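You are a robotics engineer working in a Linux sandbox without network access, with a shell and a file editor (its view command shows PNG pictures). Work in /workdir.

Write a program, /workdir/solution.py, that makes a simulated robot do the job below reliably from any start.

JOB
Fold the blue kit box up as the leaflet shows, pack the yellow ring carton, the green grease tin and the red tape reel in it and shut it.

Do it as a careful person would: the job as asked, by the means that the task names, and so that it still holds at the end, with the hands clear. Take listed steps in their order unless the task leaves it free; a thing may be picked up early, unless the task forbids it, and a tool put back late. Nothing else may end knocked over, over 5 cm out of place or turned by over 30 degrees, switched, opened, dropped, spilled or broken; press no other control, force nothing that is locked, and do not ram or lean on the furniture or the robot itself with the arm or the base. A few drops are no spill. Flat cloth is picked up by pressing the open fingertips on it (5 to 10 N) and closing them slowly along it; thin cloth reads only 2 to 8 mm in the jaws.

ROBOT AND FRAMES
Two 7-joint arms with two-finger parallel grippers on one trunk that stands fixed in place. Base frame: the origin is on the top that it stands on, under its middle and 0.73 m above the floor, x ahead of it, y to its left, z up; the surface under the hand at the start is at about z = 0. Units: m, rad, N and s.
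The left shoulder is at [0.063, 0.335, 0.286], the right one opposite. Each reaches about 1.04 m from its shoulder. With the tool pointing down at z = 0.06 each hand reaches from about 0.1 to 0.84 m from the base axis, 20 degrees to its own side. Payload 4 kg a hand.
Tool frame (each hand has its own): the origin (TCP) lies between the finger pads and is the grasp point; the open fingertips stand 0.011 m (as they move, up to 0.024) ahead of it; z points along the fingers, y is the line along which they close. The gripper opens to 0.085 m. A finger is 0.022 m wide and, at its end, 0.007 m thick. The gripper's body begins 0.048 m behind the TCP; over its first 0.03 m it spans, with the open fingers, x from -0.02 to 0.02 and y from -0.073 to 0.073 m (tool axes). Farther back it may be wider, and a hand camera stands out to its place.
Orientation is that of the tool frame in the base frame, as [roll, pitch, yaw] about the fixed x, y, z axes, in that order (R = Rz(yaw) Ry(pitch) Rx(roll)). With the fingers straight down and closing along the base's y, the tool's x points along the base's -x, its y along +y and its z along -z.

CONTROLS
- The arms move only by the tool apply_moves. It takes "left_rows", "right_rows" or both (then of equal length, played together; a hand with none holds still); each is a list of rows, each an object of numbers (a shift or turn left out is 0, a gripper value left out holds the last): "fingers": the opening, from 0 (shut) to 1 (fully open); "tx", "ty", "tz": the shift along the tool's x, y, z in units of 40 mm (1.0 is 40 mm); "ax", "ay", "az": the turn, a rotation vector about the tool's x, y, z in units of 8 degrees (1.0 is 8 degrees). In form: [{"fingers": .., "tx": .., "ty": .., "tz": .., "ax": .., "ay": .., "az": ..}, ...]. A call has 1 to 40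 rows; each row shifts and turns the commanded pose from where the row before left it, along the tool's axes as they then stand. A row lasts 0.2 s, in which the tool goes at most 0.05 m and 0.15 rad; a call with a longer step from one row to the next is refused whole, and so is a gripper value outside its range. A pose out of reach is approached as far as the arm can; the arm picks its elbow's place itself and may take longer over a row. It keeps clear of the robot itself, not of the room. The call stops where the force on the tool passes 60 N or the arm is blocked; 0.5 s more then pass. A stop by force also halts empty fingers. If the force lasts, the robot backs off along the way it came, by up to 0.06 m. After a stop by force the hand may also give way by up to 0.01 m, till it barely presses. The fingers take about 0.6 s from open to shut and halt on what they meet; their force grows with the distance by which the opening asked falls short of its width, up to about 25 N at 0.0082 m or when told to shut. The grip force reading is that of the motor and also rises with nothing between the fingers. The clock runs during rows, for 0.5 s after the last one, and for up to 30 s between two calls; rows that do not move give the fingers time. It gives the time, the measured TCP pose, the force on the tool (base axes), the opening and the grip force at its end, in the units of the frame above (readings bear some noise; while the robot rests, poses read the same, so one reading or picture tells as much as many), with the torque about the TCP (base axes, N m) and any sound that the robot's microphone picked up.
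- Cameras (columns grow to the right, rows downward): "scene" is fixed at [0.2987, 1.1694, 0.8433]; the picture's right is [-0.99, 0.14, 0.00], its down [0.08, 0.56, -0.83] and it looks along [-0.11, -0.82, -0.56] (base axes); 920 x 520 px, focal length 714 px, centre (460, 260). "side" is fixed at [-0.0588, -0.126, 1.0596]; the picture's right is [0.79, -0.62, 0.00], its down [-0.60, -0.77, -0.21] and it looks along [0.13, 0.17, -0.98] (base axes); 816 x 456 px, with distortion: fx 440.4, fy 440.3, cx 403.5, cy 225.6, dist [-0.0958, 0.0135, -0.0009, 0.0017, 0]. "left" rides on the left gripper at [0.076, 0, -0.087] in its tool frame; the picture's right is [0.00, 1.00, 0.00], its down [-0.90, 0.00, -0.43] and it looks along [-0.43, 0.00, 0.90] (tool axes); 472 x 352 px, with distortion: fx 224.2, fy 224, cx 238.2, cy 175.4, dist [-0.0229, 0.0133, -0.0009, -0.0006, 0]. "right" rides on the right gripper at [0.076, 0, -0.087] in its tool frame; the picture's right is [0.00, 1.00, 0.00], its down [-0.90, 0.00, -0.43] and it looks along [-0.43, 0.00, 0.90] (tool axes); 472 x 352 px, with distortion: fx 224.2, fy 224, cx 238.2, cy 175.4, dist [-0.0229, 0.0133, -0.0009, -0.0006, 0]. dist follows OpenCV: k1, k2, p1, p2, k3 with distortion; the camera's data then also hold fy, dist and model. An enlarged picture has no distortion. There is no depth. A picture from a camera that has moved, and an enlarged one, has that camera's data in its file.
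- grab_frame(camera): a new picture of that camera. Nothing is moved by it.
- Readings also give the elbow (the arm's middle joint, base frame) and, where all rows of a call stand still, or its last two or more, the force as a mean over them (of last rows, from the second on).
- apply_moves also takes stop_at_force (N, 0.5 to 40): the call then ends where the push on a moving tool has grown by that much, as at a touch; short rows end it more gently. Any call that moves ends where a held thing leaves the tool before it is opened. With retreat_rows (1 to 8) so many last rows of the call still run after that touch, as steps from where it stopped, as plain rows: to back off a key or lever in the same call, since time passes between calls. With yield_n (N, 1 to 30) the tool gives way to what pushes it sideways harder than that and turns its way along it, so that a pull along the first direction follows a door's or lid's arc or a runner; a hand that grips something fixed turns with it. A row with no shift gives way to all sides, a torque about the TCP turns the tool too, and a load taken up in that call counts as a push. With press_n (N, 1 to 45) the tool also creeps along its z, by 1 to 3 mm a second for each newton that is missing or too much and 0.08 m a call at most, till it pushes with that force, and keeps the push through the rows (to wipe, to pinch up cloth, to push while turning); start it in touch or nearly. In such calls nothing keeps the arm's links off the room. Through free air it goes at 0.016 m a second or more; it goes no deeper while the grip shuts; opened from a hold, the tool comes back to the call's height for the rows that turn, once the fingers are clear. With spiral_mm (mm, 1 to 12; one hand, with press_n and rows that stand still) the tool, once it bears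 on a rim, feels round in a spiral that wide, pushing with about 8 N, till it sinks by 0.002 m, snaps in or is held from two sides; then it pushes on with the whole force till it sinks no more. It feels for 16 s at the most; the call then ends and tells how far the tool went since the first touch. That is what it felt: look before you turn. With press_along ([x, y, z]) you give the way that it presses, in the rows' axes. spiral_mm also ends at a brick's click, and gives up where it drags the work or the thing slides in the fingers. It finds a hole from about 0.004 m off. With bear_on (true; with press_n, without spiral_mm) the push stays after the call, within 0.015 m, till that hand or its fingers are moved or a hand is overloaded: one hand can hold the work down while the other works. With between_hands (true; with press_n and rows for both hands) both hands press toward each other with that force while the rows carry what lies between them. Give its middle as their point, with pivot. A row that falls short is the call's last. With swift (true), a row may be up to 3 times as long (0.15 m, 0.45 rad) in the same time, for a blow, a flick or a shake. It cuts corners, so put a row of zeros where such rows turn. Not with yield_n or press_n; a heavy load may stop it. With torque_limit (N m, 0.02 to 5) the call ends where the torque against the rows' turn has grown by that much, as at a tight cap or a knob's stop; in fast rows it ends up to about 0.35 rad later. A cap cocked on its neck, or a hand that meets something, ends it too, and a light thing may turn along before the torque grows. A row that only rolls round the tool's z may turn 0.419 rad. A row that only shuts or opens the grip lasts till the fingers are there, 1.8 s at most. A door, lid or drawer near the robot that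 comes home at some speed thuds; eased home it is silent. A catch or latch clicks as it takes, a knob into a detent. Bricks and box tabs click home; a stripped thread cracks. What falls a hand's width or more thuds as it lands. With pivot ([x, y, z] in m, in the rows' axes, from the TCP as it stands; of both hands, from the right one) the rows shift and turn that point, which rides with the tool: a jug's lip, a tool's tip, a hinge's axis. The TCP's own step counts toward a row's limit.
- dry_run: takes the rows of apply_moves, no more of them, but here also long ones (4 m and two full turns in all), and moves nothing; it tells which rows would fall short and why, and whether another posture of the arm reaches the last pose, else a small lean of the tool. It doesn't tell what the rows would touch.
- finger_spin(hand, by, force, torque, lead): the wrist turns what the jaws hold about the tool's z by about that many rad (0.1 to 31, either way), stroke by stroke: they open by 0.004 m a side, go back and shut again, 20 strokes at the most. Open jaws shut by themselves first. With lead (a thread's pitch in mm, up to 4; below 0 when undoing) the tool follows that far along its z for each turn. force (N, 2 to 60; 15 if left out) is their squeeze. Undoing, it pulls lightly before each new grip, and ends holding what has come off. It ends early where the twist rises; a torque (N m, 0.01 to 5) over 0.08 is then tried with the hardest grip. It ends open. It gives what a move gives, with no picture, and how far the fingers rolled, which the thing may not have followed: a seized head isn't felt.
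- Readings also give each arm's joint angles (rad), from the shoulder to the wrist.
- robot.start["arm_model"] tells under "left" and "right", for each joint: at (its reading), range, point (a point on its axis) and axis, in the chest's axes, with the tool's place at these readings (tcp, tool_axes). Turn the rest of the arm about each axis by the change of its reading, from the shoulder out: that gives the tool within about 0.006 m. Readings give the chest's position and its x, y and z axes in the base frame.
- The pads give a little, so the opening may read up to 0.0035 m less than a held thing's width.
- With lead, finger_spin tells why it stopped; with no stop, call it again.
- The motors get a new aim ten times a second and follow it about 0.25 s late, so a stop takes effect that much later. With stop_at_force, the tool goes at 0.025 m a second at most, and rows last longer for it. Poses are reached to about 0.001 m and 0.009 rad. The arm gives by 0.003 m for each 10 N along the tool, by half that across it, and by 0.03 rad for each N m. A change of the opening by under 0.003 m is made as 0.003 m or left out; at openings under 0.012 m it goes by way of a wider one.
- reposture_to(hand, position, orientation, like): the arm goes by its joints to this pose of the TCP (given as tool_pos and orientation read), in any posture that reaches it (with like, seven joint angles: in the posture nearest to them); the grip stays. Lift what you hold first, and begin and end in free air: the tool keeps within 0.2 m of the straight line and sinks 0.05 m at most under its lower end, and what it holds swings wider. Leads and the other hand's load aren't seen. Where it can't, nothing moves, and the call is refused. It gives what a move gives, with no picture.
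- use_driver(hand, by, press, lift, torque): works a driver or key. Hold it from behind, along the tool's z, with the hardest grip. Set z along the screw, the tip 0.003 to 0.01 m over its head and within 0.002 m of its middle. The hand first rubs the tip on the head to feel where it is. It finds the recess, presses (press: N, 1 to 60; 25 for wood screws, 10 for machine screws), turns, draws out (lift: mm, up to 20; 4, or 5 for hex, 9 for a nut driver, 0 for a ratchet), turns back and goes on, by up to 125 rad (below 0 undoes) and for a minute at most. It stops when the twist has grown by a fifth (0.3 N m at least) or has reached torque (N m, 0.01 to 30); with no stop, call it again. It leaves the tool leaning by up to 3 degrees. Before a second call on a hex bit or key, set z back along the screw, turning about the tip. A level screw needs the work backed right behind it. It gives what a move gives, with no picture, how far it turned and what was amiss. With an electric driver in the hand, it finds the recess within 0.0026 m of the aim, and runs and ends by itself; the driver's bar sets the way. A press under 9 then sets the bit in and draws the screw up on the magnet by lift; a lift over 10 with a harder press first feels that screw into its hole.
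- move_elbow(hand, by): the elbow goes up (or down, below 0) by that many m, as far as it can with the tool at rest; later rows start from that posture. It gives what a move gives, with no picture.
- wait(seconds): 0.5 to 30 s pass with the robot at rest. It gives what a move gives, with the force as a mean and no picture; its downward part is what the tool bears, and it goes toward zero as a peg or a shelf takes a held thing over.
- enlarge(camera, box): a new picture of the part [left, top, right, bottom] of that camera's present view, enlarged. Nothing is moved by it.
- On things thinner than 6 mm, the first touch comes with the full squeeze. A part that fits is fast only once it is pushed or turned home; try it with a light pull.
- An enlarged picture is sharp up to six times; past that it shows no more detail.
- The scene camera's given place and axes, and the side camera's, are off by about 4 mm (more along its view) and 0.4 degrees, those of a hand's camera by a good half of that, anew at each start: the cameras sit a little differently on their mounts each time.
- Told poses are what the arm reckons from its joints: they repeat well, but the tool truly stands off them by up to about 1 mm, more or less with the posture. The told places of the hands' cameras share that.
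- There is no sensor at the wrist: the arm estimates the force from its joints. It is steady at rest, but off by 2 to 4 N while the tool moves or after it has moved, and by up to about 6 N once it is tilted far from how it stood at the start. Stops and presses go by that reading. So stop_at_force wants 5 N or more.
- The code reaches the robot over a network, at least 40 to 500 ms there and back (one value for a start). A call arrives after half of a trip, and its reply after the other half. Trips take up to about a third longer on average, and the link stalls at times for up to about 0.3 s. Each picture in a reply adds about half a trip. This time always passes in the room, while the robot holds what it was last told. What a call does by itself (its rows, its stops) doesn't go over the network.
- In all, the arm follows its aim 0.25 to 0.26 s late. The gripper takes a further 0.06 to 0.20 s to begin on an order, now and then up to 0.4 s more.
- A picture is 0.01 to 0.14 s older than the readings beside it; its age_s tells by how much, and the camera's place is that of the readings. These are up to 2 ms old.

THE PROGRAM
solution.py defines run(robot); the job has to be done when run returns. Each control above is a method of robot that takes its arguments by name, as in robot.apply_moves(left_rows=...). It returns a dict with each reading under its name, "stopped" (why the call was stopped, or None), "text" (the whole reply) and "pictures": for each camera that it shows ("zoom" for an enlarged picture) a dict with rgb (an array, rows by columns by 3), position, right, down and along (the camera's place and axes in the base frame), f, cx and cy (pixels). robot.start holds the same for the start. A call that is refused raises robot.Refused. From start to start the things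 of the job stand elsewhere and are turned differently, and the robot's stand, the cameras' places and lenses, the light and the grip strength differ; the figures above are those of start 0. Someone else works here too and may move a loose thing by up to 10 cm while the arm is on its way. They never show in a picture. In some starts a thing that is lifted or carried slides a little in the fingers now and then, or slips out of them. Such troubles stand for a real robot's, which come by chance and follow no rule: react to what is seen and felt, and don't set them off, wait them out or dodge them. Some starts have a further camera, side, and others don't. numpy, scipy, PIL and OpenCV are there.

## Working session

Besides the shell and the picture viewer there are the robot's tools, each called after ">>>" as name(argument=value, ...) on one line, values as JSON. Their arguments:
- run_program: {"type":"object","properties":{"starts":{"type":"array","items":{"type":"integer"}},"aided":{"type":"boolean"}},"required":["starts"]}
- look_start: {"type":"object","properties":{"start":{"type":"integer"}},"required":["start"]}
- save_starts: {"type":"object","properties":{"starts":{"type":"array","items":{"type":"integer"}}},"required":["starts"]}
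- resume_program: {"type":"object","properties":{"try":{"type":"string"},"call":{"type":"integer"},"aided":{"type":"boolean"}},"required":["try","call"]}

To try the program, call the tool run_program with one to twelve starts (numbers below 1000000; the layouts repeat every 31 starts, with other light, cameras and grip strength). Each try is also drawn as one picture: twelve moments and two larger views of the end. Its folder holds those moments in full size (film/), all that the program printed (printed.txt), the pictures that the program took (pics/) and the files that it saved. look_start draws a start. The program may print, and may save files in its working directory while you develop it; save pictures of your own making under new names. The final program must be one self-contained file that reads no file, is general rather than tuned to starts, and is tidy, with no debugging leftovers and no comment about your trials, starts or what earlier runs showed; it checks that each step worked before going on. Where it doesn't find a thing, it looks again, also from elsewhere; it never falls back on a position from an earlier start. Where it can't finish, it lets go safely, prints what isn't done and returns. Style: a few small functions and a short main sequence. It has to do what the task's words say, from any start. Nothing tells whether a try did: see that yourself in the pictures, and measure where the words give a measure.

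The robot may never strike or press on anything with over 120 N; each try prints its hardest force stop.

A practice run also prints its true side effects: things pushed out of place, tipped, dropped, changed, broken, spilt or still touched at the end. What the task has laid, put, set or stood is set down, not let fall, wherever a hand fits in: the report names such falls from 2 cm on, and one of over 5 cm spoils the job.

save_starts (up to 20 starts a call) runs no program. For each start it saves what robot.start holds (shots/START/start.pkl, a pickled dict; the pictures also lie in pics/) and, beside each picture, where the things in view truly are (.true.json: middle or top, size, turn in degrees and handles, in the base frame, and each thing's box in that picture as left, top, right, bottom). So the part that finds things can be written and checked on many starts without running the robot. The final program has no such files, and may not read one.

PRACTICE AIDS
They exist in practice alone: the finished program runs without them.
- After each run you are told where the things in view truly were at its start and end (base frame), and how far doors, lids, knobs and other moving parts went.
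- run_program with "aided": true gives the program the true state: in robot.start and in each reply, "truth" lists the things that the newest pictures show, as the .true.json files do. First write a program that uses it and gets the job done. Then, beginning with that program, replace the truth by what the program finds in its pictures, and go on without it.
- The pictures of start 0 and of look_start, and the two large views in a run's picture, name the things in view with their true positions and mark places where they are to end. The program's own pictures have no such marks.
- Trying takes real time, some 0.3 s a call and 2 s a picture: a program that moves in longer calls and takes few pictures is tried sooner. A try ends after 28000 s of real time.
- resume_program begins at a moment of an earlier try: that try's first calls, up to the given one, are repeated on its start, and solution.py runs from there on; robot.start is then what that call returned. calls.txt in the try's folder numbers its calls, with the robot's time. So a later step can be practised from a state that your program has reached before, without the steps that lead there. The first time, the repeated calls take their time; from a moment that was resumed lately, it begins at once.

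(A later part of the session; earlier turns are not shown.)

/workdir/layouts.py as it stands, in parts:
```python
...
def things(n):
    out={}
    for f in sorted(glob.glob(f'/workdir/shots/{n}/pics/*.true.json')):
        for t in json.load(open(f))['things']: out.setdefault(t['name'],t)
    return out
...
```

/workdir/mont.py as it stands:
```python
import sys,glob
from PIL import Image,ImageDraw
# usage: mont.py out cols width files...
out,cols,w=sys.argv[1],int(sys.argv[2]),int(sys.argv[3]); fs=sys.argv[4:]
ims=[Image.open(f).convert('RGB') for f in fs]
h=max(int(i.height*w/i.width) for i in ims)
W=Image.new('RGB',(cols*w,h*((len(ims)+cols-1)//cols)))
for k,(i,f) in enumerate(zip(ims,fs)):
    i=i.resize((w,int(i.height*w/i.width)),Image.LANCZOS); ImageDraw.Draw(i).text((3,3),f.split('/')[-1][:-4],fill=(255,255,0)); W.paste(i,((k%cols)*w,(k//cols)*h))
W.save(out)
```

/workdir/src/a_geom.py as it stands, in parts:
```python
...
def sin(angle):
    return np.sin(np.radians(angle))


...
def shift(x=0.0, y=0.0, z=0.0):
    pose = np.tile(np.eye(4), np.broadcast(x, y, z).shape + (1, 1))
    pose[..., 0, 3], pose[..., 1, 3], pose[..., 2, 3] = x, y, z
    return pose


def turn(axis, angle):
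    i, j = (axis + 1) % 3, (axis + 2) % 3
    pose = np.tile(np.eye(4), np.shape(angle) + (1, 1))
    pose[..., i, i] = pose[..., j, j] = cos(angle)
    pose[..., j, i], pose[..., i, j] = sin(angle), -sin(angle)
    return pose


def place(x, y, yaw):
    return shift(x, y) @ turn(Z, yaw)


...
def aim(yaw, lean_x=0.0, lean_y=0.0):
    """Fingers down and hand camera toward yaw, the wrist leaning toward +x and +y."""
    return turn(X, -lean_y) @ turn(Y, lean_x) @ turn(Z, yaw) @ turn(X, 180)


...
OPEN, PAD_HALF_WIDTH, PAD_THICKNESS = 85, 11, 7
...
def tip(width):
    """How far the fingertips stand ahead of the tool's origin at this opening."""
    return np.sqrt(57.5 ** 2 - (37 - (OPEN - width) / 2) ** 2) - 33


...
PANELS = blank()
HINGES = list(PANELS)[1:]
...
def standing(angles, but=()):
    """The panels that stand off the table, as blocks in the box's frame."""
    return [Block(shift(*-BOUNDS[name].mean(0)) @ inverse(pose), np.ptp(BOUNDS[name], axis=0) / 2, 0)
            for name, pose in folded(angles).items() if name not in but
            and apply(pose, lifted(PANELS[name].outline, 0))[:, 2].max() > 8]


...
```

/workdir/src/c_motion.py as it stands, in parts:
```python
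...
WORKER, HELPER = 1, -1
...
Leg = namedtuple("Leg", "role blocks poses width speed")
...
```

>>> run_program(starts=[0,5,19,26], aided=true)

```text
start 0: the program ran to its end; ended at 40 s after 18 calls; force stops 0; side effects: none; picture: runs/054_start0/film.png
truly, at the start (base frame, m): blue kit box middle [0.215, 0.14, 0.002], turned -178.0 degrees; yellow ring carton middle [0.239, 0.406, 0.009], turned 128.0 degrees; blue kit box inside top [0.215, 0.138, 0.003], turned -178.0 degrees; green grease tin middle [0.045, -0.195, 0.009], turned 107.0 degrees; red tape reel middle [0.17, -0.266, 0.009], turned 55.0 degrees; leaflet middle [0.489, 0.033, 0.133], turned -87.0 degrees; blue kit box left lid wing middle [0.313, -0.057, 0.002], turned to 0.0 degrees (shut 90.0, open 0.0); blue kit box left back ear middle [0.319, 0.042, 0.002], turned to 0.0 degrees (shut 90.0, open 0.0); blue kit box lid middle [0.221, -0.057, 0.002], turned to 0.0 degrees (shut 90.0, open 0.0); blue kit box back wall middle [0.218, 0.039, 0.002], turned to -0.0 degrees (shut 90.0, open 0.0); blue kit box left side middle [0.316, 0.143, 0.002], turned to 0.0 degrees (shut 90.0, open 0.0); blue kit box lid flap middle [0.224, -0.149, 0.002], turned to 0.0 degrees (shut 90.0, open 0.0); blue kit box right lid wing middle [0.13, -0.063, 0.002], turned to 0.0 degrees (shut 90.0, open 0.0); blue kit box left front ear middle [0.313, 0.245, 0.002], turned to 0.0 degrees (shut 90.0, open 0.0); blue kit box right back ear middle [0.118, 0.037, 0.002], turned to 0.0 degrees (shut 90.0, open 0.0); white wheel adapter middle [0.295, 0.7, 0.03], turned -20.0 degrees
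truly, at the end (base frame, m): blue kit box middle [0.215, 0.14, 0.002], turned -178.0 degrees; yellow ring carton middle [0.239, 0.406, 0.009], turned 128.0 degrees; blue kit box inside top [0.215, 0.138, 0.003], turned -178.0 degrees; green grease tin middle [0.045, -0.195, 0.009], turned 107.0 degrees; red tape reel middle [0.17, -0.266, 0.009], turned 55.0 degrees; blue kit box wall top middle [0.212, 0.264, 0.002], turned to 0.0 degrees (shut 90.0, open 0.0); blue kit box front wall middle [0.212, 0.241, 0.002], turned to -0.0 degrees (shut 90.0, open 0.0); blue kit box inner wall middle [0.211, 0.287, 0.002], turned to 0.0 degrees (shut 90.0, open 0.0); blue kit box left front ear middle [0.313, 0.245, 0.002], turned to 0.0 degrees (shut 90.0, open 0.0); blue kit box left side middle [0.316, 0.143, 0.002], turned to 0.0 degrees (shut 90.0, open 0.0); blue kit box right front ear middle [0.111, 0.239, 0.002], turned to 0.0 degrees (shut 90.0, open 0.0); blue kit box left lid wing middle [0.313, -0.057, 0.002], turned to 0.0 degrees (shut 90.0, open 0.0); blue kit box lid middle [0.221, -0.057, 0.002], turned to 0.0 degrees (shut 90.0, open 0.0); blue kit box back wall middle [0.218, 0.039, 0.002], turned to -0.0 degrees (shut 90.0, open 0.0); blue kit box left back ear middle [0.319, 0.042, 0.002], turned to 0.0 degrees (shut 90.0, open 0.0); blue kit box right side middle [0.114, 0.137, 0.002], turned to 0.0 degrees (shut 90.0, open 0.0)
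truly, parts that move: blue kit box left lid wing turns from 90 (shut) to 0 (open) degrees: 0 at the start, 0 to 0 on the way, 0 at the end; blue kit box left back ear turns from 90 (shut) to 0 (open) degrees: 0 at the start, 0 to 0 on the way, 0 at the end; blue kit box lid turns from 90 (shut) to 0 (open) degrees: 0 at the start, 0 to 0 on the way, 0 at the end; blue kit box back wall turns from 90 (shut) to 0 (open) degrees: -0 at the start, -0 to -0 on the way, -0 at the end; blue kit box left side turns from 90 (shut) to 0 (open) degrees: 0 at the start, 0 to 0 on the way, 0 at the end; blue kit box lid flap turns from 90 (shut) to 0 (open) degrees: 0 at the start, 0 to 0 on the way, 0 at the end; blue kit box right lid wing turns from 90 (shut) to 0 (open) degrees: 0 at the start, 0 to 0 on the way, 0 at the end; blue kit box left front ear turns from 90 (shut) to 0 (open) degrees: 0 at the start, 0 to 0 on the way, 0 at the end
0 0 [np.float64(115.0), np.float64(6.0)]
6 16 [np.float64(6.0), np.float64(5.0)]
11 27 [np.float64(49.0), np.float64(9.0)]
15 37 [np.float64(24.0), np.float64(12.0)]
[215.4 139.7 181.8] {'ring carton': array([242.4, 404.3, 125.3,   3.8]), 'grease tin': array([  44. , -192.6,  -39.3,    5.1]), 'tape reel': array([ 174.9, -265.7,    0.7,    4.3])} 10.450891493

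start 5: the program ran to its end; ended at 33 s after 18 calls; force stops 0; side effects: none; picture: runs/054_start5/film.png
truly, at the start (base frame, m): blue kit box middle [0.328, -0.334, 0.002], turned -166.0 degrees; yellow ring carton middle [0.131, -0.06, 0.009], turned 167.0 degrees; blue kit box inside top [0.328, -0.336, 0.003], turned -166.0 degrees; green grease tin middle [0.609, -0.382, 0.009], turned -56.0 degrees; red tape reel middle [0.568, -0.585, 0.009], turned -146.0 degrees; leaflet middle [0.443, -0.052, 0.133], turned -57.0 degrees; blue kit box lid middle [0.375, -0.526, 0.002], turned to 0.0 degrees (shut 90.0, open 0.0); blue kit box lid flap middle [0.397, -0.615, 0.002], turned to 0.0 degrees (shut 90.0, open 0.0); blue kit box left lid wing middle [0.465, -0.506, 0.002], turned to 0.0 degrees (shut 90.0, open 0.0); blue kit box inner wall middle [0.292, -0.192, 0.002], turned to 0.0 degrees (shut 90.0, open 0.0); blue kit box left front ear middle [0.401, -0.211, 0.002], turned to 0.0 degrees (shut 90.0, open 0.0); blue kit box right lid wing middle [0.286, -0.55, 0.002], turned to 0.0 degrees (shut 90.0, open 0.0); blue kit box back wall middle [0.352, -0.433, 0.002], turned to -0.0 degrees (shut 90.0, open 0.0); blue kit box wall top middle [0.298, -0.214, 0.002], turned to 0.0 degrees (shut 90.0, open 0.0); blue kit box left back ear middle [0.45, -0.408, 0.002], turned to 0.0 degrees (shut 90.0, open 0.0); blue kit box front wall middle [0.303, -0.236, 0.002], turned to -0.0 degrees (shut 90.0, open 0.0)
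truly, at the end (base frame, m): blue kit box middle [0.328, -0.334, 0.002], turned -166.0 degrees; yellow ring carton middle [0.131, -0.06, 0.009], turned 167.0 degrees; blue kit box inside top [0.328, -0.336, 0.003], turned -166.0 degrees; green grease tin middle [0.609, -0.382, 0.009], turned -56.0 degrees; red tape reel middle [0.568, -0.585, 0.009], turned -146.0 degrees; blue kit box front wall middle [0.303, -0.236, 0.002], turned to -0.0 degrees (shut 90.0, open 0.0); blue kit box wall top middle [0.298, -0.214, 0.002], turned to 0.0 degrees (shut 90.0, open 0.0); blue kit box inner wall middle [0.292, -0.192, 0.002], turned to 0.0 degrees (shut 90.0, open 0.0); blue kit box left front ear middle [0.401, -0.211, 0.002], turned to 0.0 degrees (shut 90.0, open 0.0); blue kit box left side middle [0.426, -0.31, 0.002], turned to 0.0 degrees (shut 90.0, open 0.0); blue kit box right front ear middle [0.205, -0.259, 0.002], turned to 0.0 degrees (shut 90.0, open 0.0); blue kit box lid middle [0.375, -0.526, 0.002], turned to 0.0 degrees (shut 90.0, open 0.0); blue kit box lid flap middle [0.397, -0.615, 0.002], turned to 0.0 degrees (shut 90.0, open 0.0); blue kit box left lid wing middle [0.465, -0.506, 0.002], turned to 0.0 degrees (shut 90.0, open 0.0); blue kit box right side middle [0.229, -0.359, 0.002], turned to 0.0 degrees (shut 90.0, open 0.0); leaflet middle [0.443, -0.052, 0.133], turned -57.0 degrees
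truly, parts that move: blue kit box lid turns from 90 (shut) to 0 (open) degrees: 0 at the start, 0 to 0 on the way, 0 at the end; blue kit box lid flap turns from 90 (shut) to 0 (open) degrees: 0 at the start, 0 to 0 on the way, 0 at the end; blue kit box left lid wing turns from 90 (shut) to 0 (open) degrees: 0 at the start, 0 to 0 on the way, 0 at the end; blue kit box inner wall turns from 90 (shut) to 0 (open) degrees: 0 at the start, 0 to 0 on the way, 0 at the end; blue kit box left front ear turns from 90 (shut) to 0 (open) degrees: 0 at the start, 0 to 0 on the way, 0 at the end; blue kit box right lid wing turns from 90 (shut) to 0 (open) degrees: 0 at the start, 0 to 0 on the way, 0 at the end; blue kit box back wall turns from 90 (shut) to 0 (open) degrees: -0 at the start, -0 to -0 on the way, -0 at the end; blue kit box wall top turns from 90 (shut) to 0 (open) degrees: 0 at the start, 0 to 0 on the way, 0 at the end
0 0 [np.float64(4.0), np.float64(45.0)]
5 11 [np.float64(1.0), np.float64(2.0)]
12 25 [np.float64(5.0), np.float64(5.0)]
15 31 [np.float64(51.0), np.float64(54.0)]
[ 329.  -334.3  193.8] {'ring carton': array([127.9, -61.7, -11.9,   1.9]), 'grease tin': array([ 617. , -382.5,   20.9,    4.3]), 'tape reel': array([ 572.4, -587.3,   -5.8,    2.9])} 11.516796698

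start 19: the program ran to its end; ended at 32 s after 17 calls; force stops 0; side effects: none; picture: runs/054_start19/film.png
truly, at the start (base frame, m): blue kit box middle [0.081, -0.159, 0.002], turned -173.0 degrees; yellow ring carton middle [0.082, 0.14, 0.009], turned 101.0 degrees; blue kit box inside top [0.081, -0.16, 0.003], turned -173.0 degrees; green grease tin middle [0.24, -0.564, 0.009], turned -24.0 degrees; red tape reel middle [0.09, -0.592, 0.009], turned -161.0 degrees; leaflet middle [0.458, -0.293, 0.133], turned -87.0 degrees; blue kit box left front ear middle [0.169, -0.045, 0.002], turned to 0.0 degrees (shut 90.0, open 0.0); blue kit box left side middle [0.181, -0.147, 0.002], turned to 0.0 degrees (shut 90.0, open 0.0); blue kit box left back ear middle [0.193, -0.247, 0.002], turned to 0.0 degrees (shut 90.0, open 0.0)
truly, at the end (base frame, m): blue kit box middle [0.081, -0.159, 0.002], turned -173.0 degrees; yellow ring carton middle [0.082, 0.14, 0.009], turned 101.0 degrees; blue kit box inside top [0.081, -0.16, 0.003], turned -173.0 degrees; green grease tin middle [0.24, -0.564, 0.009], turned -24.0 degrees; red tape reel middle [0.09, -0.592, 0.009], turned -161.0 degrees; blue kit box left lid wing middle [0.196, -0.346, 0.002], turned to 0.0 degrees (shut 90.0, open 0.0); blue kit box left side middle [0.181, -0.147, 0.002], turned to 0.0 degrees (shut 90.0, open 0.0); blue kit box front wall middle [0.069, -0.058, 0.002], turned to -0.0 degrees (shut 90.0, open 0.0); blue kit box left front ear middle [0.169, -0.045, 0.002], turned to 0.0 degrees (shut 90.0, open 0.0); blue kit box lid flap middle [0.115, -0.445, 0.002], turned to 0.0 degrees (shut 90.0, open 0.0); blue kit box wall top middle [0.066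, -0.035, 0.002], turned to 0.0 degrees (shut 90.0, open 0.0); blue kit box lid middle [0.104, -0.355, 0.002], turned to 0.0 degrees (shut 90.0, open 0.0); blue kit box inner wall middle [0.064, -0.013, 0.002], turned to 0.0 degrees (shut 90.0, open 0.0); blue kit box back wall middle [0.093, -0.259, 0.002], turned to -0.0 degrees (shut 90.0, open 0.0); blue kit box right side middle [-0.02, -0.171, 0.002], turned to 0.0 degrees (shut 90.0, open 0.0); blue kit box left back ear middle [0.193, -0.247, 0.002], turned to 0.0 degrees (shut 90.0, open 0.0)
truly, parts that move: blue kit box left front ear turns from 90 (shut) to 0 (open) degrees: 0 at the start, 0 to 0 on the way, 0 at the end; blue kit box left side turns from 90 (shut) to 0 (open) degrees: 0 at the start, 0 to 0 on the way, 0 at the end; blue kit box left back ear turns from 90 (shut) to 0 (open) degrees: 0 at the start, 0 to 0 on the way, 0 at the end; blue kit box right lid wing turns from 90 (shut) to 0 (open) degrees: 0 at the start, 0 to 0 on the way, 0 at the end; blue kit box lid flap turns from 90 (shut) to 0 (open) degrees: 0 at the start, 0 to 0 on the way, 0 at the end; blue kit box lid turns from 90 (shut) to 0 (open) degrees: 0 at the start, 0 to 0 on the way, 0 at the end; blue kit box back wall turns from 90 (shut) to 0 (open) degrees: -0 at the start, -0 to -0 on the way, -0 at the end; blue kit box front wall turns from 90 (shut) to 0 (open) degrees: -0 at the start, -0 to -0 on the way, -0 at the end
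0 0 [np.float64(9.0), np.float64(56.0)]
5 12 [np.float64(19.0), np.float64(45.0)]
10 21 [np.float64(33.0), np.float64(27.0)]
14 31 [np.float64(4.0), np.float64(18.0)]
[  81.4 -159.4 -173.2] {'ring carton': array([ 84.1, 140. , 102.2,   5.7]), 'grease tin': array([ 242.5, -559.8,   27.7,    3.7]), 'tape reel': array([ 100.1, -597.5,  -35.9,    4.5])} 11.726767087

start 26: the program ran to its end; ended at 34 s after 17 calls; force stops 0; side effects: none; picture: runs/054_start26/film.png
truly, at the start (base frame, m): blue kit box middle [0.05, -0.165, 0.002], turned 5.0 degrees; yellow ring carton middle [0.174, -0.435, 0.009], turned 96.0 degrees; blue kit box inside top [0.05, -0.163, 0.003], turned 5.0 degrees; green grease tin middle [0.072, 0.201, 0.009], turned 55.0 degrees; red tape reel middle [0.229, 0.181, 0.009], turned 151.0 degrees
truly, at the end (base frame, m): blue kit box middle [0.05, -0.165, 0.002], turned 5.0 degrees; yellow ring carton middle [0.174, -0.435, 0.009], turned 96.0 degrees; blue kit box inside top [0.05, -0.163, 0.003], turned 5.0 degrees; green grease tin middle [0.072, 0.201, 0.009], turned 55.0 degrees; red tape reel middle [0.229, 0.181, 0.009], turned 151.0 degrees; blue kit box right side middle [0.151, -0.156, 0.002], turned to 0.0 degrees (shut 90.0, open 0.0); blue kit box right back ear middle [0.142, -0.056, 0.002], turned to 0.0 degrees (shut 90.0, open 0.0); blue kit box back wall middle [0.042, -0.064, 0.002], turned to -0.0 degrees (shut 90.0, open 0.0); blue kit box inner wall middle [0.063, -0.311, 0.002], turned to 0.0 degrees (shut 90.0, open 0.0); blue kit box wall top middle [0.061, -0.289, 0.002], turned to 0.0 degrees (shut 90.0, open 0.0); blue kit box front wall middle [0.059, -0.266, 0.002],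 turned to -0.0 degrees (shut 90.0, open 0.0); blue kit box right lid wing middle [0.124, 0.042, 0.002], turned to 0.0 degrees (shut 90.0, open 0.0); blue kit box right front ear middle [0.16, -0.258, 0.002], turned to 0.0 degrees (shut 90.0, open 0.0); blue kit box lid middle [0.033, 0.031, 0.002], turned to 0.0 degrees (shut 90.0, open 0.0); blue kit box left side middle [-0.05, -0.174, 0.002], turned to 0.0 degrees (shut 90.0, open 0.0); blue kit box left back ear middle [-0.059, -0.074, 0.002], turned to 0.0 degrees (shut 90.0, open 0.0)
truly, parts that move: blue kit box right lid wing turns from 90 (shut) to 0 (open) degrees: 0 at the start, 0 to 0 on the way, 0 at the end; blue kit box right back ear turns from 90 (shut) to 0 (open) degrees: 0 at the start, 0 to 0 on the way, 0 at the end; blue kit box lid turns from 90 (shut) to 0 (open) degrees: 0 at the start, 0 to 0 on the way, 0 at the end; blue kit box back wall turns from 90 (shut) to 0 (open) degrees: -0 at the start, -0 to -0 on the way, -0 at the end; blue kit box right side turns from 90 (shut) to 0 (open) degrees: 0 at the start, 0 to 0 on the way, 0 at the end; blue kit box right front ear turns from 90 (shut) to 0 (open) degrees: 0 at the start, 0 to 0 on the way, 0 at the end; blue kit box lid flap turns from 90 (shut) to 0 (open) degrees: 0 at the start, 0 to 0 on the way, 0 at the end; blue kit box wall top turns from 90 (shut) to 0 (open) degrees: 0 at the start, 0 to 0 on the way, 0 at the end
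0 0 [np.float64(1.0), np.float64(86.0)]
5 13 [np.float64(43.0), np.float64(21.0)]
10 22 [np.float64(41.0), np.float64(38.0)]
14 33 [np.float64(38.0), np.float64(3.0)]
[  50.8 -165.     5. ] {'ring carton': array([ 175.7, -434.5,   96. ,    1.6]), 'grease tin': array([ 74.2, 202.6,  63.4,   4.1]), 'tape reel': array([227.3, 180.2,  16.4,   4.8])} 11.161142982
```

```bash
cd /workdir; ls runs | tail -5
```

```text
053_start8
054_start0
054_start19
054_start26
054_start5
```

```bash
cd /workdir; for d in runs/054_*; do stat -c '%y %n' $d/survey.pkl $d/film.png; done; ls runs/054_start0 runs/054_start0/pics; python3 mont.py v/m.png 4 470 $(ls runs/054_start0/pics/*_{left,right}.png | sort) $(ls runs/054_start19/pics/*_{left,right}.png | sort)
```

```text
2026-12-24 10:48:22.223322807 +0000 runs/054_start0/survey.pkl
1970-01-01 00:00:00.000000000 +0000 runs/054_start0/film.png
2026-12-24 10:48:22.284242655 +0000 runs/054_start19/survey.pkl
1970-01-01 00:00:00.000000000 +0000 runs/054_start19/film.png
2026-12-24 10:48:22.151441810 +0000 runs/054_start26/survey.pkl
1970-01-01 00:00:00.000000000 +0000 runs/054_start26/film.png
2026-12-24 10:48:20.480949190 +0000 runs/054_start5/survey.pkl
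1970-01-01 00:00:00.000000000 +0000 runs/054_start5/film.png
runs/054_start0:
calls.txt
film
film.png
pics
printed.txt
solution.py
survey.pkl

runs/054_start0/pics:
000_left.json
000_left.png
000_right.json
000_right.png
000_scene.json
000_scene.png
000_side.json
000_side.png
008_left.json
008_left.png
009_right.json
009_right.png
010_scene.json
010_scene.png
011_side.json
011_side.png
014_left.json
014_left.png
015_right.json
015_right.png
019_left.json
019_left.png
020_right.json
020_right.png
021_scene.json
021_scene.png
022_side.json
022_side.png
```

View /workdir/v/m.png

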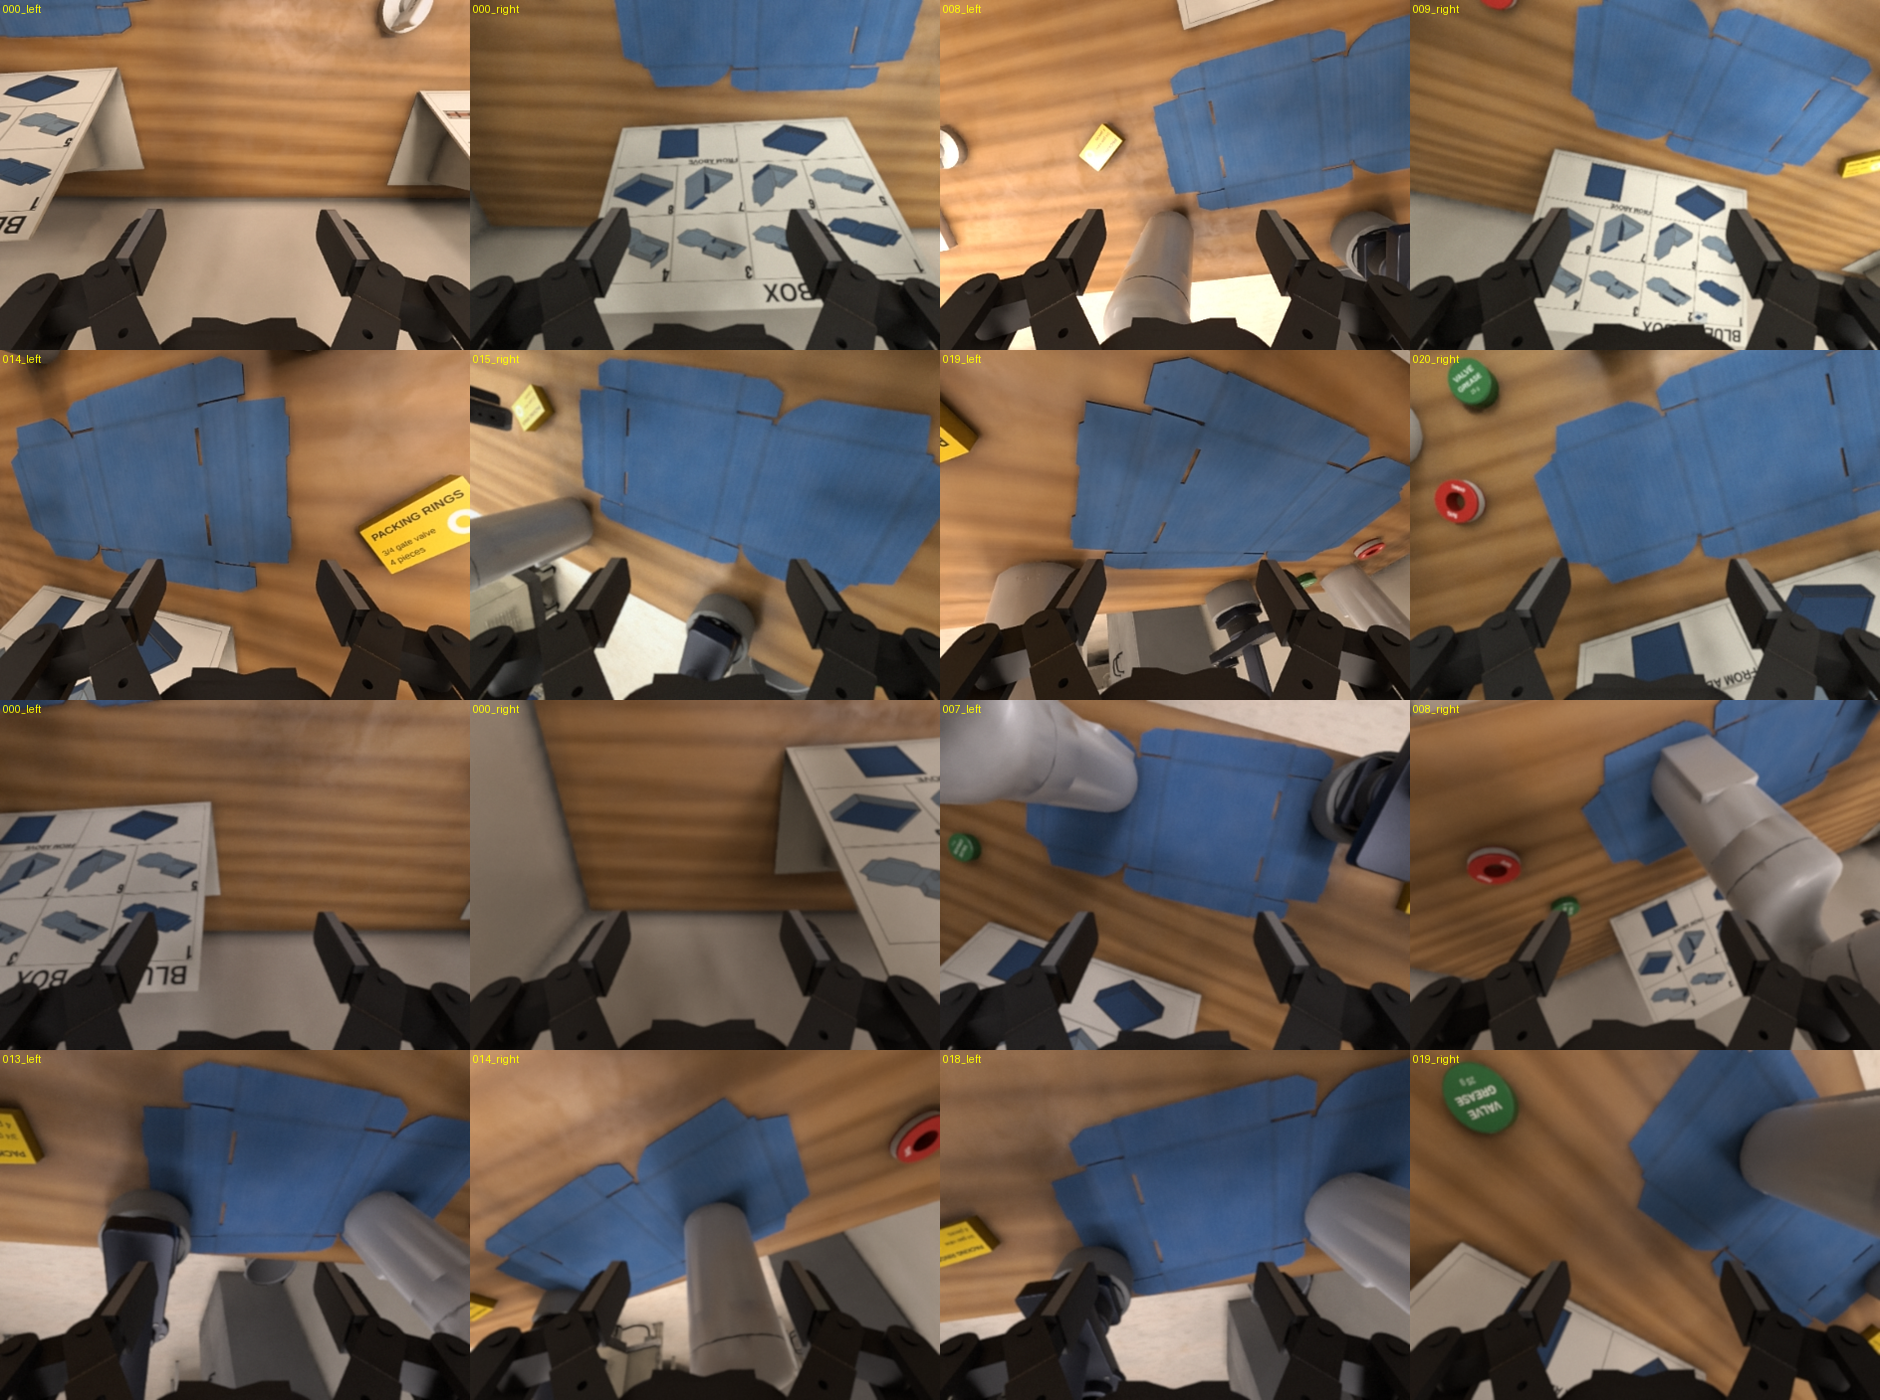

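```bash
cd /workdir; grep -n -E "ear\(|nudge\(|hold\(|flap\(" exp/e{8,9,1[0-7],2[3-9],3[2-4]}.py | cut -c1-230; cat t2.py | head -40; python3 mont.py v/m.png 1 900 runs/054_start0/pics/000_right.png
```

```text
exp/e10.py:9:        hold(b,'right',B,(0,0.04),down(90),0.002)
exp/e10.py:13:    hold(b,'right',B,(0,0.06),down(90,15,90))
exp/e11.py:5:    hold(b,'right',B,(0,0.045),down(90,25,90),0.015,0.03)
exp/e12.py:6:    hold(b,'right',B,(0,0.075),down(90,25,90),0.004,0.03)
exp/e12.py:7:    ear(b,'left',B,1,-1,tilt(270,6,12),dbg=True)
exp/e12.py:8:    ear(b,'left',B,-1,-1,tilt(270,-6,0),dbg=True)
exp/e12.py:11:    hold(b,'left',B,(0,-0.04),down(270,20,240),0.004)
exp/e12.py:12:    ear(b,'right',B,1,1,tilt(90,6,-8))
exp/e12.py:13:    ear(b,'right',B,-1,1,tilt(90,-6,0))
exp/e12.py:17:    hold(b,'right',b.box(),(0,0.03),down(90,20,90),0.010)
exp/e13.py:4:    nudge(b,h,B,1,-0.06,tilt(270,4,0)); nudge(b,h,B,-1,-0.06,tilt(270,-4,0))
exp/e23.py:5:    hold(b,'left',B,(0,0.18),tilt(270,-8,-22),0.012)
exp/e23.py:6:    flap(b,'right',B,(0,0.2736),90,30.4,1,pre=12)
exp/e24.py:5:    hold(b,'left',B,(0,0.02),tilt(270,-14,-16),0.007)
exp/e25.py:5:    hold(b,'left',B,(0,0.0),tilt(270,-14,-20),0.006)
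exp/e26.py:5:    hold(b,'left',B,(-0.01,-0.035),tilt(270,-22,-27),0.005)
exec(open('src/a_geom.py').read()+open('src/b_vision.py').read())
import pickle,time,sys
from layouts import things
np.set_printoptions(precision=1,suppress=True,linewidth=200)
def balls(st):
    out=[]
    for side,h in HANDS.items():
        T=shift(*np.multiply(st[h+'_tool_pos'],1000)); T[:3,:3]=Rotation.from_euler('xyz',st[h+'_orientation']).as_matrix()
        m,r=arm_balls(T[None],st[h+'_opening']*1000,side,joints(T[None],side)); out.append((m[0],r))
    return tuple(map(np.concatenate,zip(*out)))
ims=[]
for n in range(31):
    st=pickle.load(open(f'shots/{n}/start.pkl','rb')); T=things(n); t0=time.time()
    pics=[Picture(k,d,shift(),balls(st)) for k,d in st['pictures'].items() if k not in sys.argv[1:]]
    v=rough_place(pics,np.r_[250,0,0,np.zeros(14)],550,200); t1=time.time()
    b=T['blue kit box']; s=f"{n} box {np.r_[v[:2]-np.multiply(b['centre'][:2],1000),wrap(v[2]-b['yaw'])]}"
    its=[]
    for name,it in ITEMS.items():
        S=sightings(pics,name); t=T.get(it.colour+' '+name)
        s+=f" | {len(S)}"
        if S and t: its.append(S[0]); s+=f" {np.subtract(S[0][:2],np.multiply(t['centre'][:2],1000))} {S[0].doubt:.1f}"+('' if it.round else f" {wrap(2*(S[0].yaw-t['yaw']))/2:.0f}")
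    t2=time.time(); room=Room(pics,place(*v[:3]),its); print(s,f'{t1-t0:.1f} {t2-t1:.1f} {time.time()-t2:.1f}',np.ptp(room.extent,axis=0))
    P=grid((-700,-1100),(1000,1100),7)[::-1,::-1]; H=room.lookup(room.heights[...,None],P); F=room.floor_gap(P)
    im=np.zeros(H.shape+(3,),np.uint8); im[F>0]=(150,100,50); im[H>0]=np.clip(H[H>0,None]*.6+60,0,255); im[room.under_blank(P,0)&(H==0)]=(60,120,255)
    l=T.get('leaflet'); px=lambda p:np.round(np.c_[(1100-p[:,1])/7,(1000-p[:,0])/7]).astype(np.int32)
    if l: cv2.polylines(im,[px(apply(place(l['centre'][0]*1000,l['centre'][1]*1000,l['yaw']),np.array([(-210,-96,0),(210,-96,0),(210,96,0),(-210,96,0)])))],True,(255,0,0))
    cv2.putText(im,str(n),(3,18),0,0.6,(0,200,0),2); ims.append(im)
ims+=[ims[0]*0]*5
cv2.imwrite('v/m.png',np.vstack([np.hstack(ims[i:i+6]) for i in range(0,36,6)])[...,::-1])
```

```bash
cd /workdir; python3 - <<'E'
from layouts import things
T=things(0)
for k in ('yellow ring carton','green grease tin','red tape reel','blue kit box','leaflet','blue kit box lid','blue kit box inside'): print(T[k])
import collections
c=collections.defaultdict(set)
for n in range(31):
    for k,t in things(n).items():
        if 'size' in t and 'kit box' not in k: c[k].add(tuple(t['size']))
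print(dict(c))
E
cat > src/d_jobs.py <<'E'


# ---------------------------------------------------------------- the jobs

OUTER, INNER = 1, -1
SIDES = ["left side", "right side"]
EARS = [name for name in HINGES if name.endswith("ear")]
WINGS = [name for name in HINGES if name.endswith("wing")]
ROLLED = ["front wall", "wall top", "inner wall"]
SLOTS = {"ring carton": (0, 39), "grease tin": (-32, -22), "tape reel": (32, -22)}
ACROSS_HINGE = {"camera": [-1, 1], "roll": (-18, 18)}


def blocks_at(world, *states, but=()):
    """Blocks for the box as it is, and as it will be with the hinges in each of these states."""
    changed = set().union(*states)
    moving = [name for name in HINGES if {name, PANELS[name].parent,
                                          PANELS[PANELS[name].parent].parent} & changed]
    blocks = standing(world.angles, but)
    for state in states:
        blocks += standing({**world.angles, **state}, [*but, *set(HINGES) - set(moving)])
    return blocks


def pointing(p, name):
    """A hand's direction by its yaw, its lean toward its camera and its sway across that."""
    yaw, lean, sway = (getattr(p, f"{name}_{part}") for part in ("yaw", "lean", "sway"))
    return turn(Z, yaw) @ aim(0, lean, sway)


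def pointing_ranges(name, lean, sway):
    return {f"{name}_yaw": (-200, 200), f"{name}_lean": (-lean, lean), f"{name}_sway": (-sway, sway)}


def fingertips(x, y, z, direction, width=0, pad=0):
    """The pose with the fingertips, or one pad's face, over x and y, and the low corner at z."""
    rise = PAD_HALF_WIDTH * abs(direction[..., 2, 0]) + PAD_THICKNESS * abs(direction[..., 2, 1]) * (not pad)
    return shift(x, y, z + rise) @ direction @ shift(0, -pad * width / 2, -tip(width)) if not pad else None


def stroke(p, hinge, blocks, points, speed, pad=OUTER):
    """The worker straddles a hinge. Points are one pad's (outward, up, opening, tilt outward)."""
    x, z, width, tilt = np.array(points, float).T
    direction = aim(90 * p.camera, tilt, p.roll)
    poses = (place(*hinge) @ shift(x, p.along, z + PAD_HALF_WIDTH * abs(sin(p.roll))) @ direction
             @ shift(0, -pad * p.camera * width / 2, -tip(width)))
    return Leg(WORKER, blocks, poses, width, speed)
E
```

```text
{'name': 'yellow ring carton', 'centre': [0.239, 0.406, 0.009], 'size': [0.07, 0.042, 0.018], 'yaw': 128.0, 'tilt': 0, 'foot_top_z': [0.0, 0.018]}
{'name': 'green grease tin', 'centre': [0.045, -0.195, 0.009], 'size': [0.05, 0.05, 0.018], 'yaw': 107.0, 'tilt': 0, 'foot_top_z': [0.0, 0.018]}
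{'name': 'red tape reel', 'centre': [0.17, -0.266, 0.009], 'size': [0.054, 0.053, 0.017], 'yaw': 55.0, 'tilt': 0, 'foot_top_z': [0.0, 0.017]}
{'name': 'blue kit box', 'centre': [0.215, 0.14, 0.002], 'size': [0.163, 0.163, 0.003], 'yaw': -178.0, 'tilt': 0, 'foot_top_z': [0.0, 0.003], 'box': [-7, -7, 98, 10]}
{'name': 'leaflet', 'centre': [0.489, 0.033, 0.133], 'size': [0.42, 0.193, 0.265], 'yaw': -87.0, 'tilt': 0, 'foot_top_z': [0.0, 0.265], 'box': [-5, 67, 145, 243]}
{'name': 'blue kit box lid', 'centre': [0.221, -0.057, 0.002], 'moves': 'turns', 'axis': [-1.0, -0.03, 0.0], 'pivot': [0.219, 0.019, 0.002], 'now': 0.0, 'shut_open': [90.0, 0.0]}
{'name': 'blue kit box inside', 'top': [0.215, 0.138, 0.003], 'size': [0.136, 0.126], 'yaw': -178.0}
{'yellow ring carton': {(0.07, 0.042, 0.018)}, 'green grease tin': {(0.05, 0.05, 0.018)}, 'red tape reel': {(0.054, 0.053, 0.017)}, 'leaflet': {(0.42, 0.193, 0.265)}, 'white wheel adapter': {(0.072, 0.072, 0.06)}}
```

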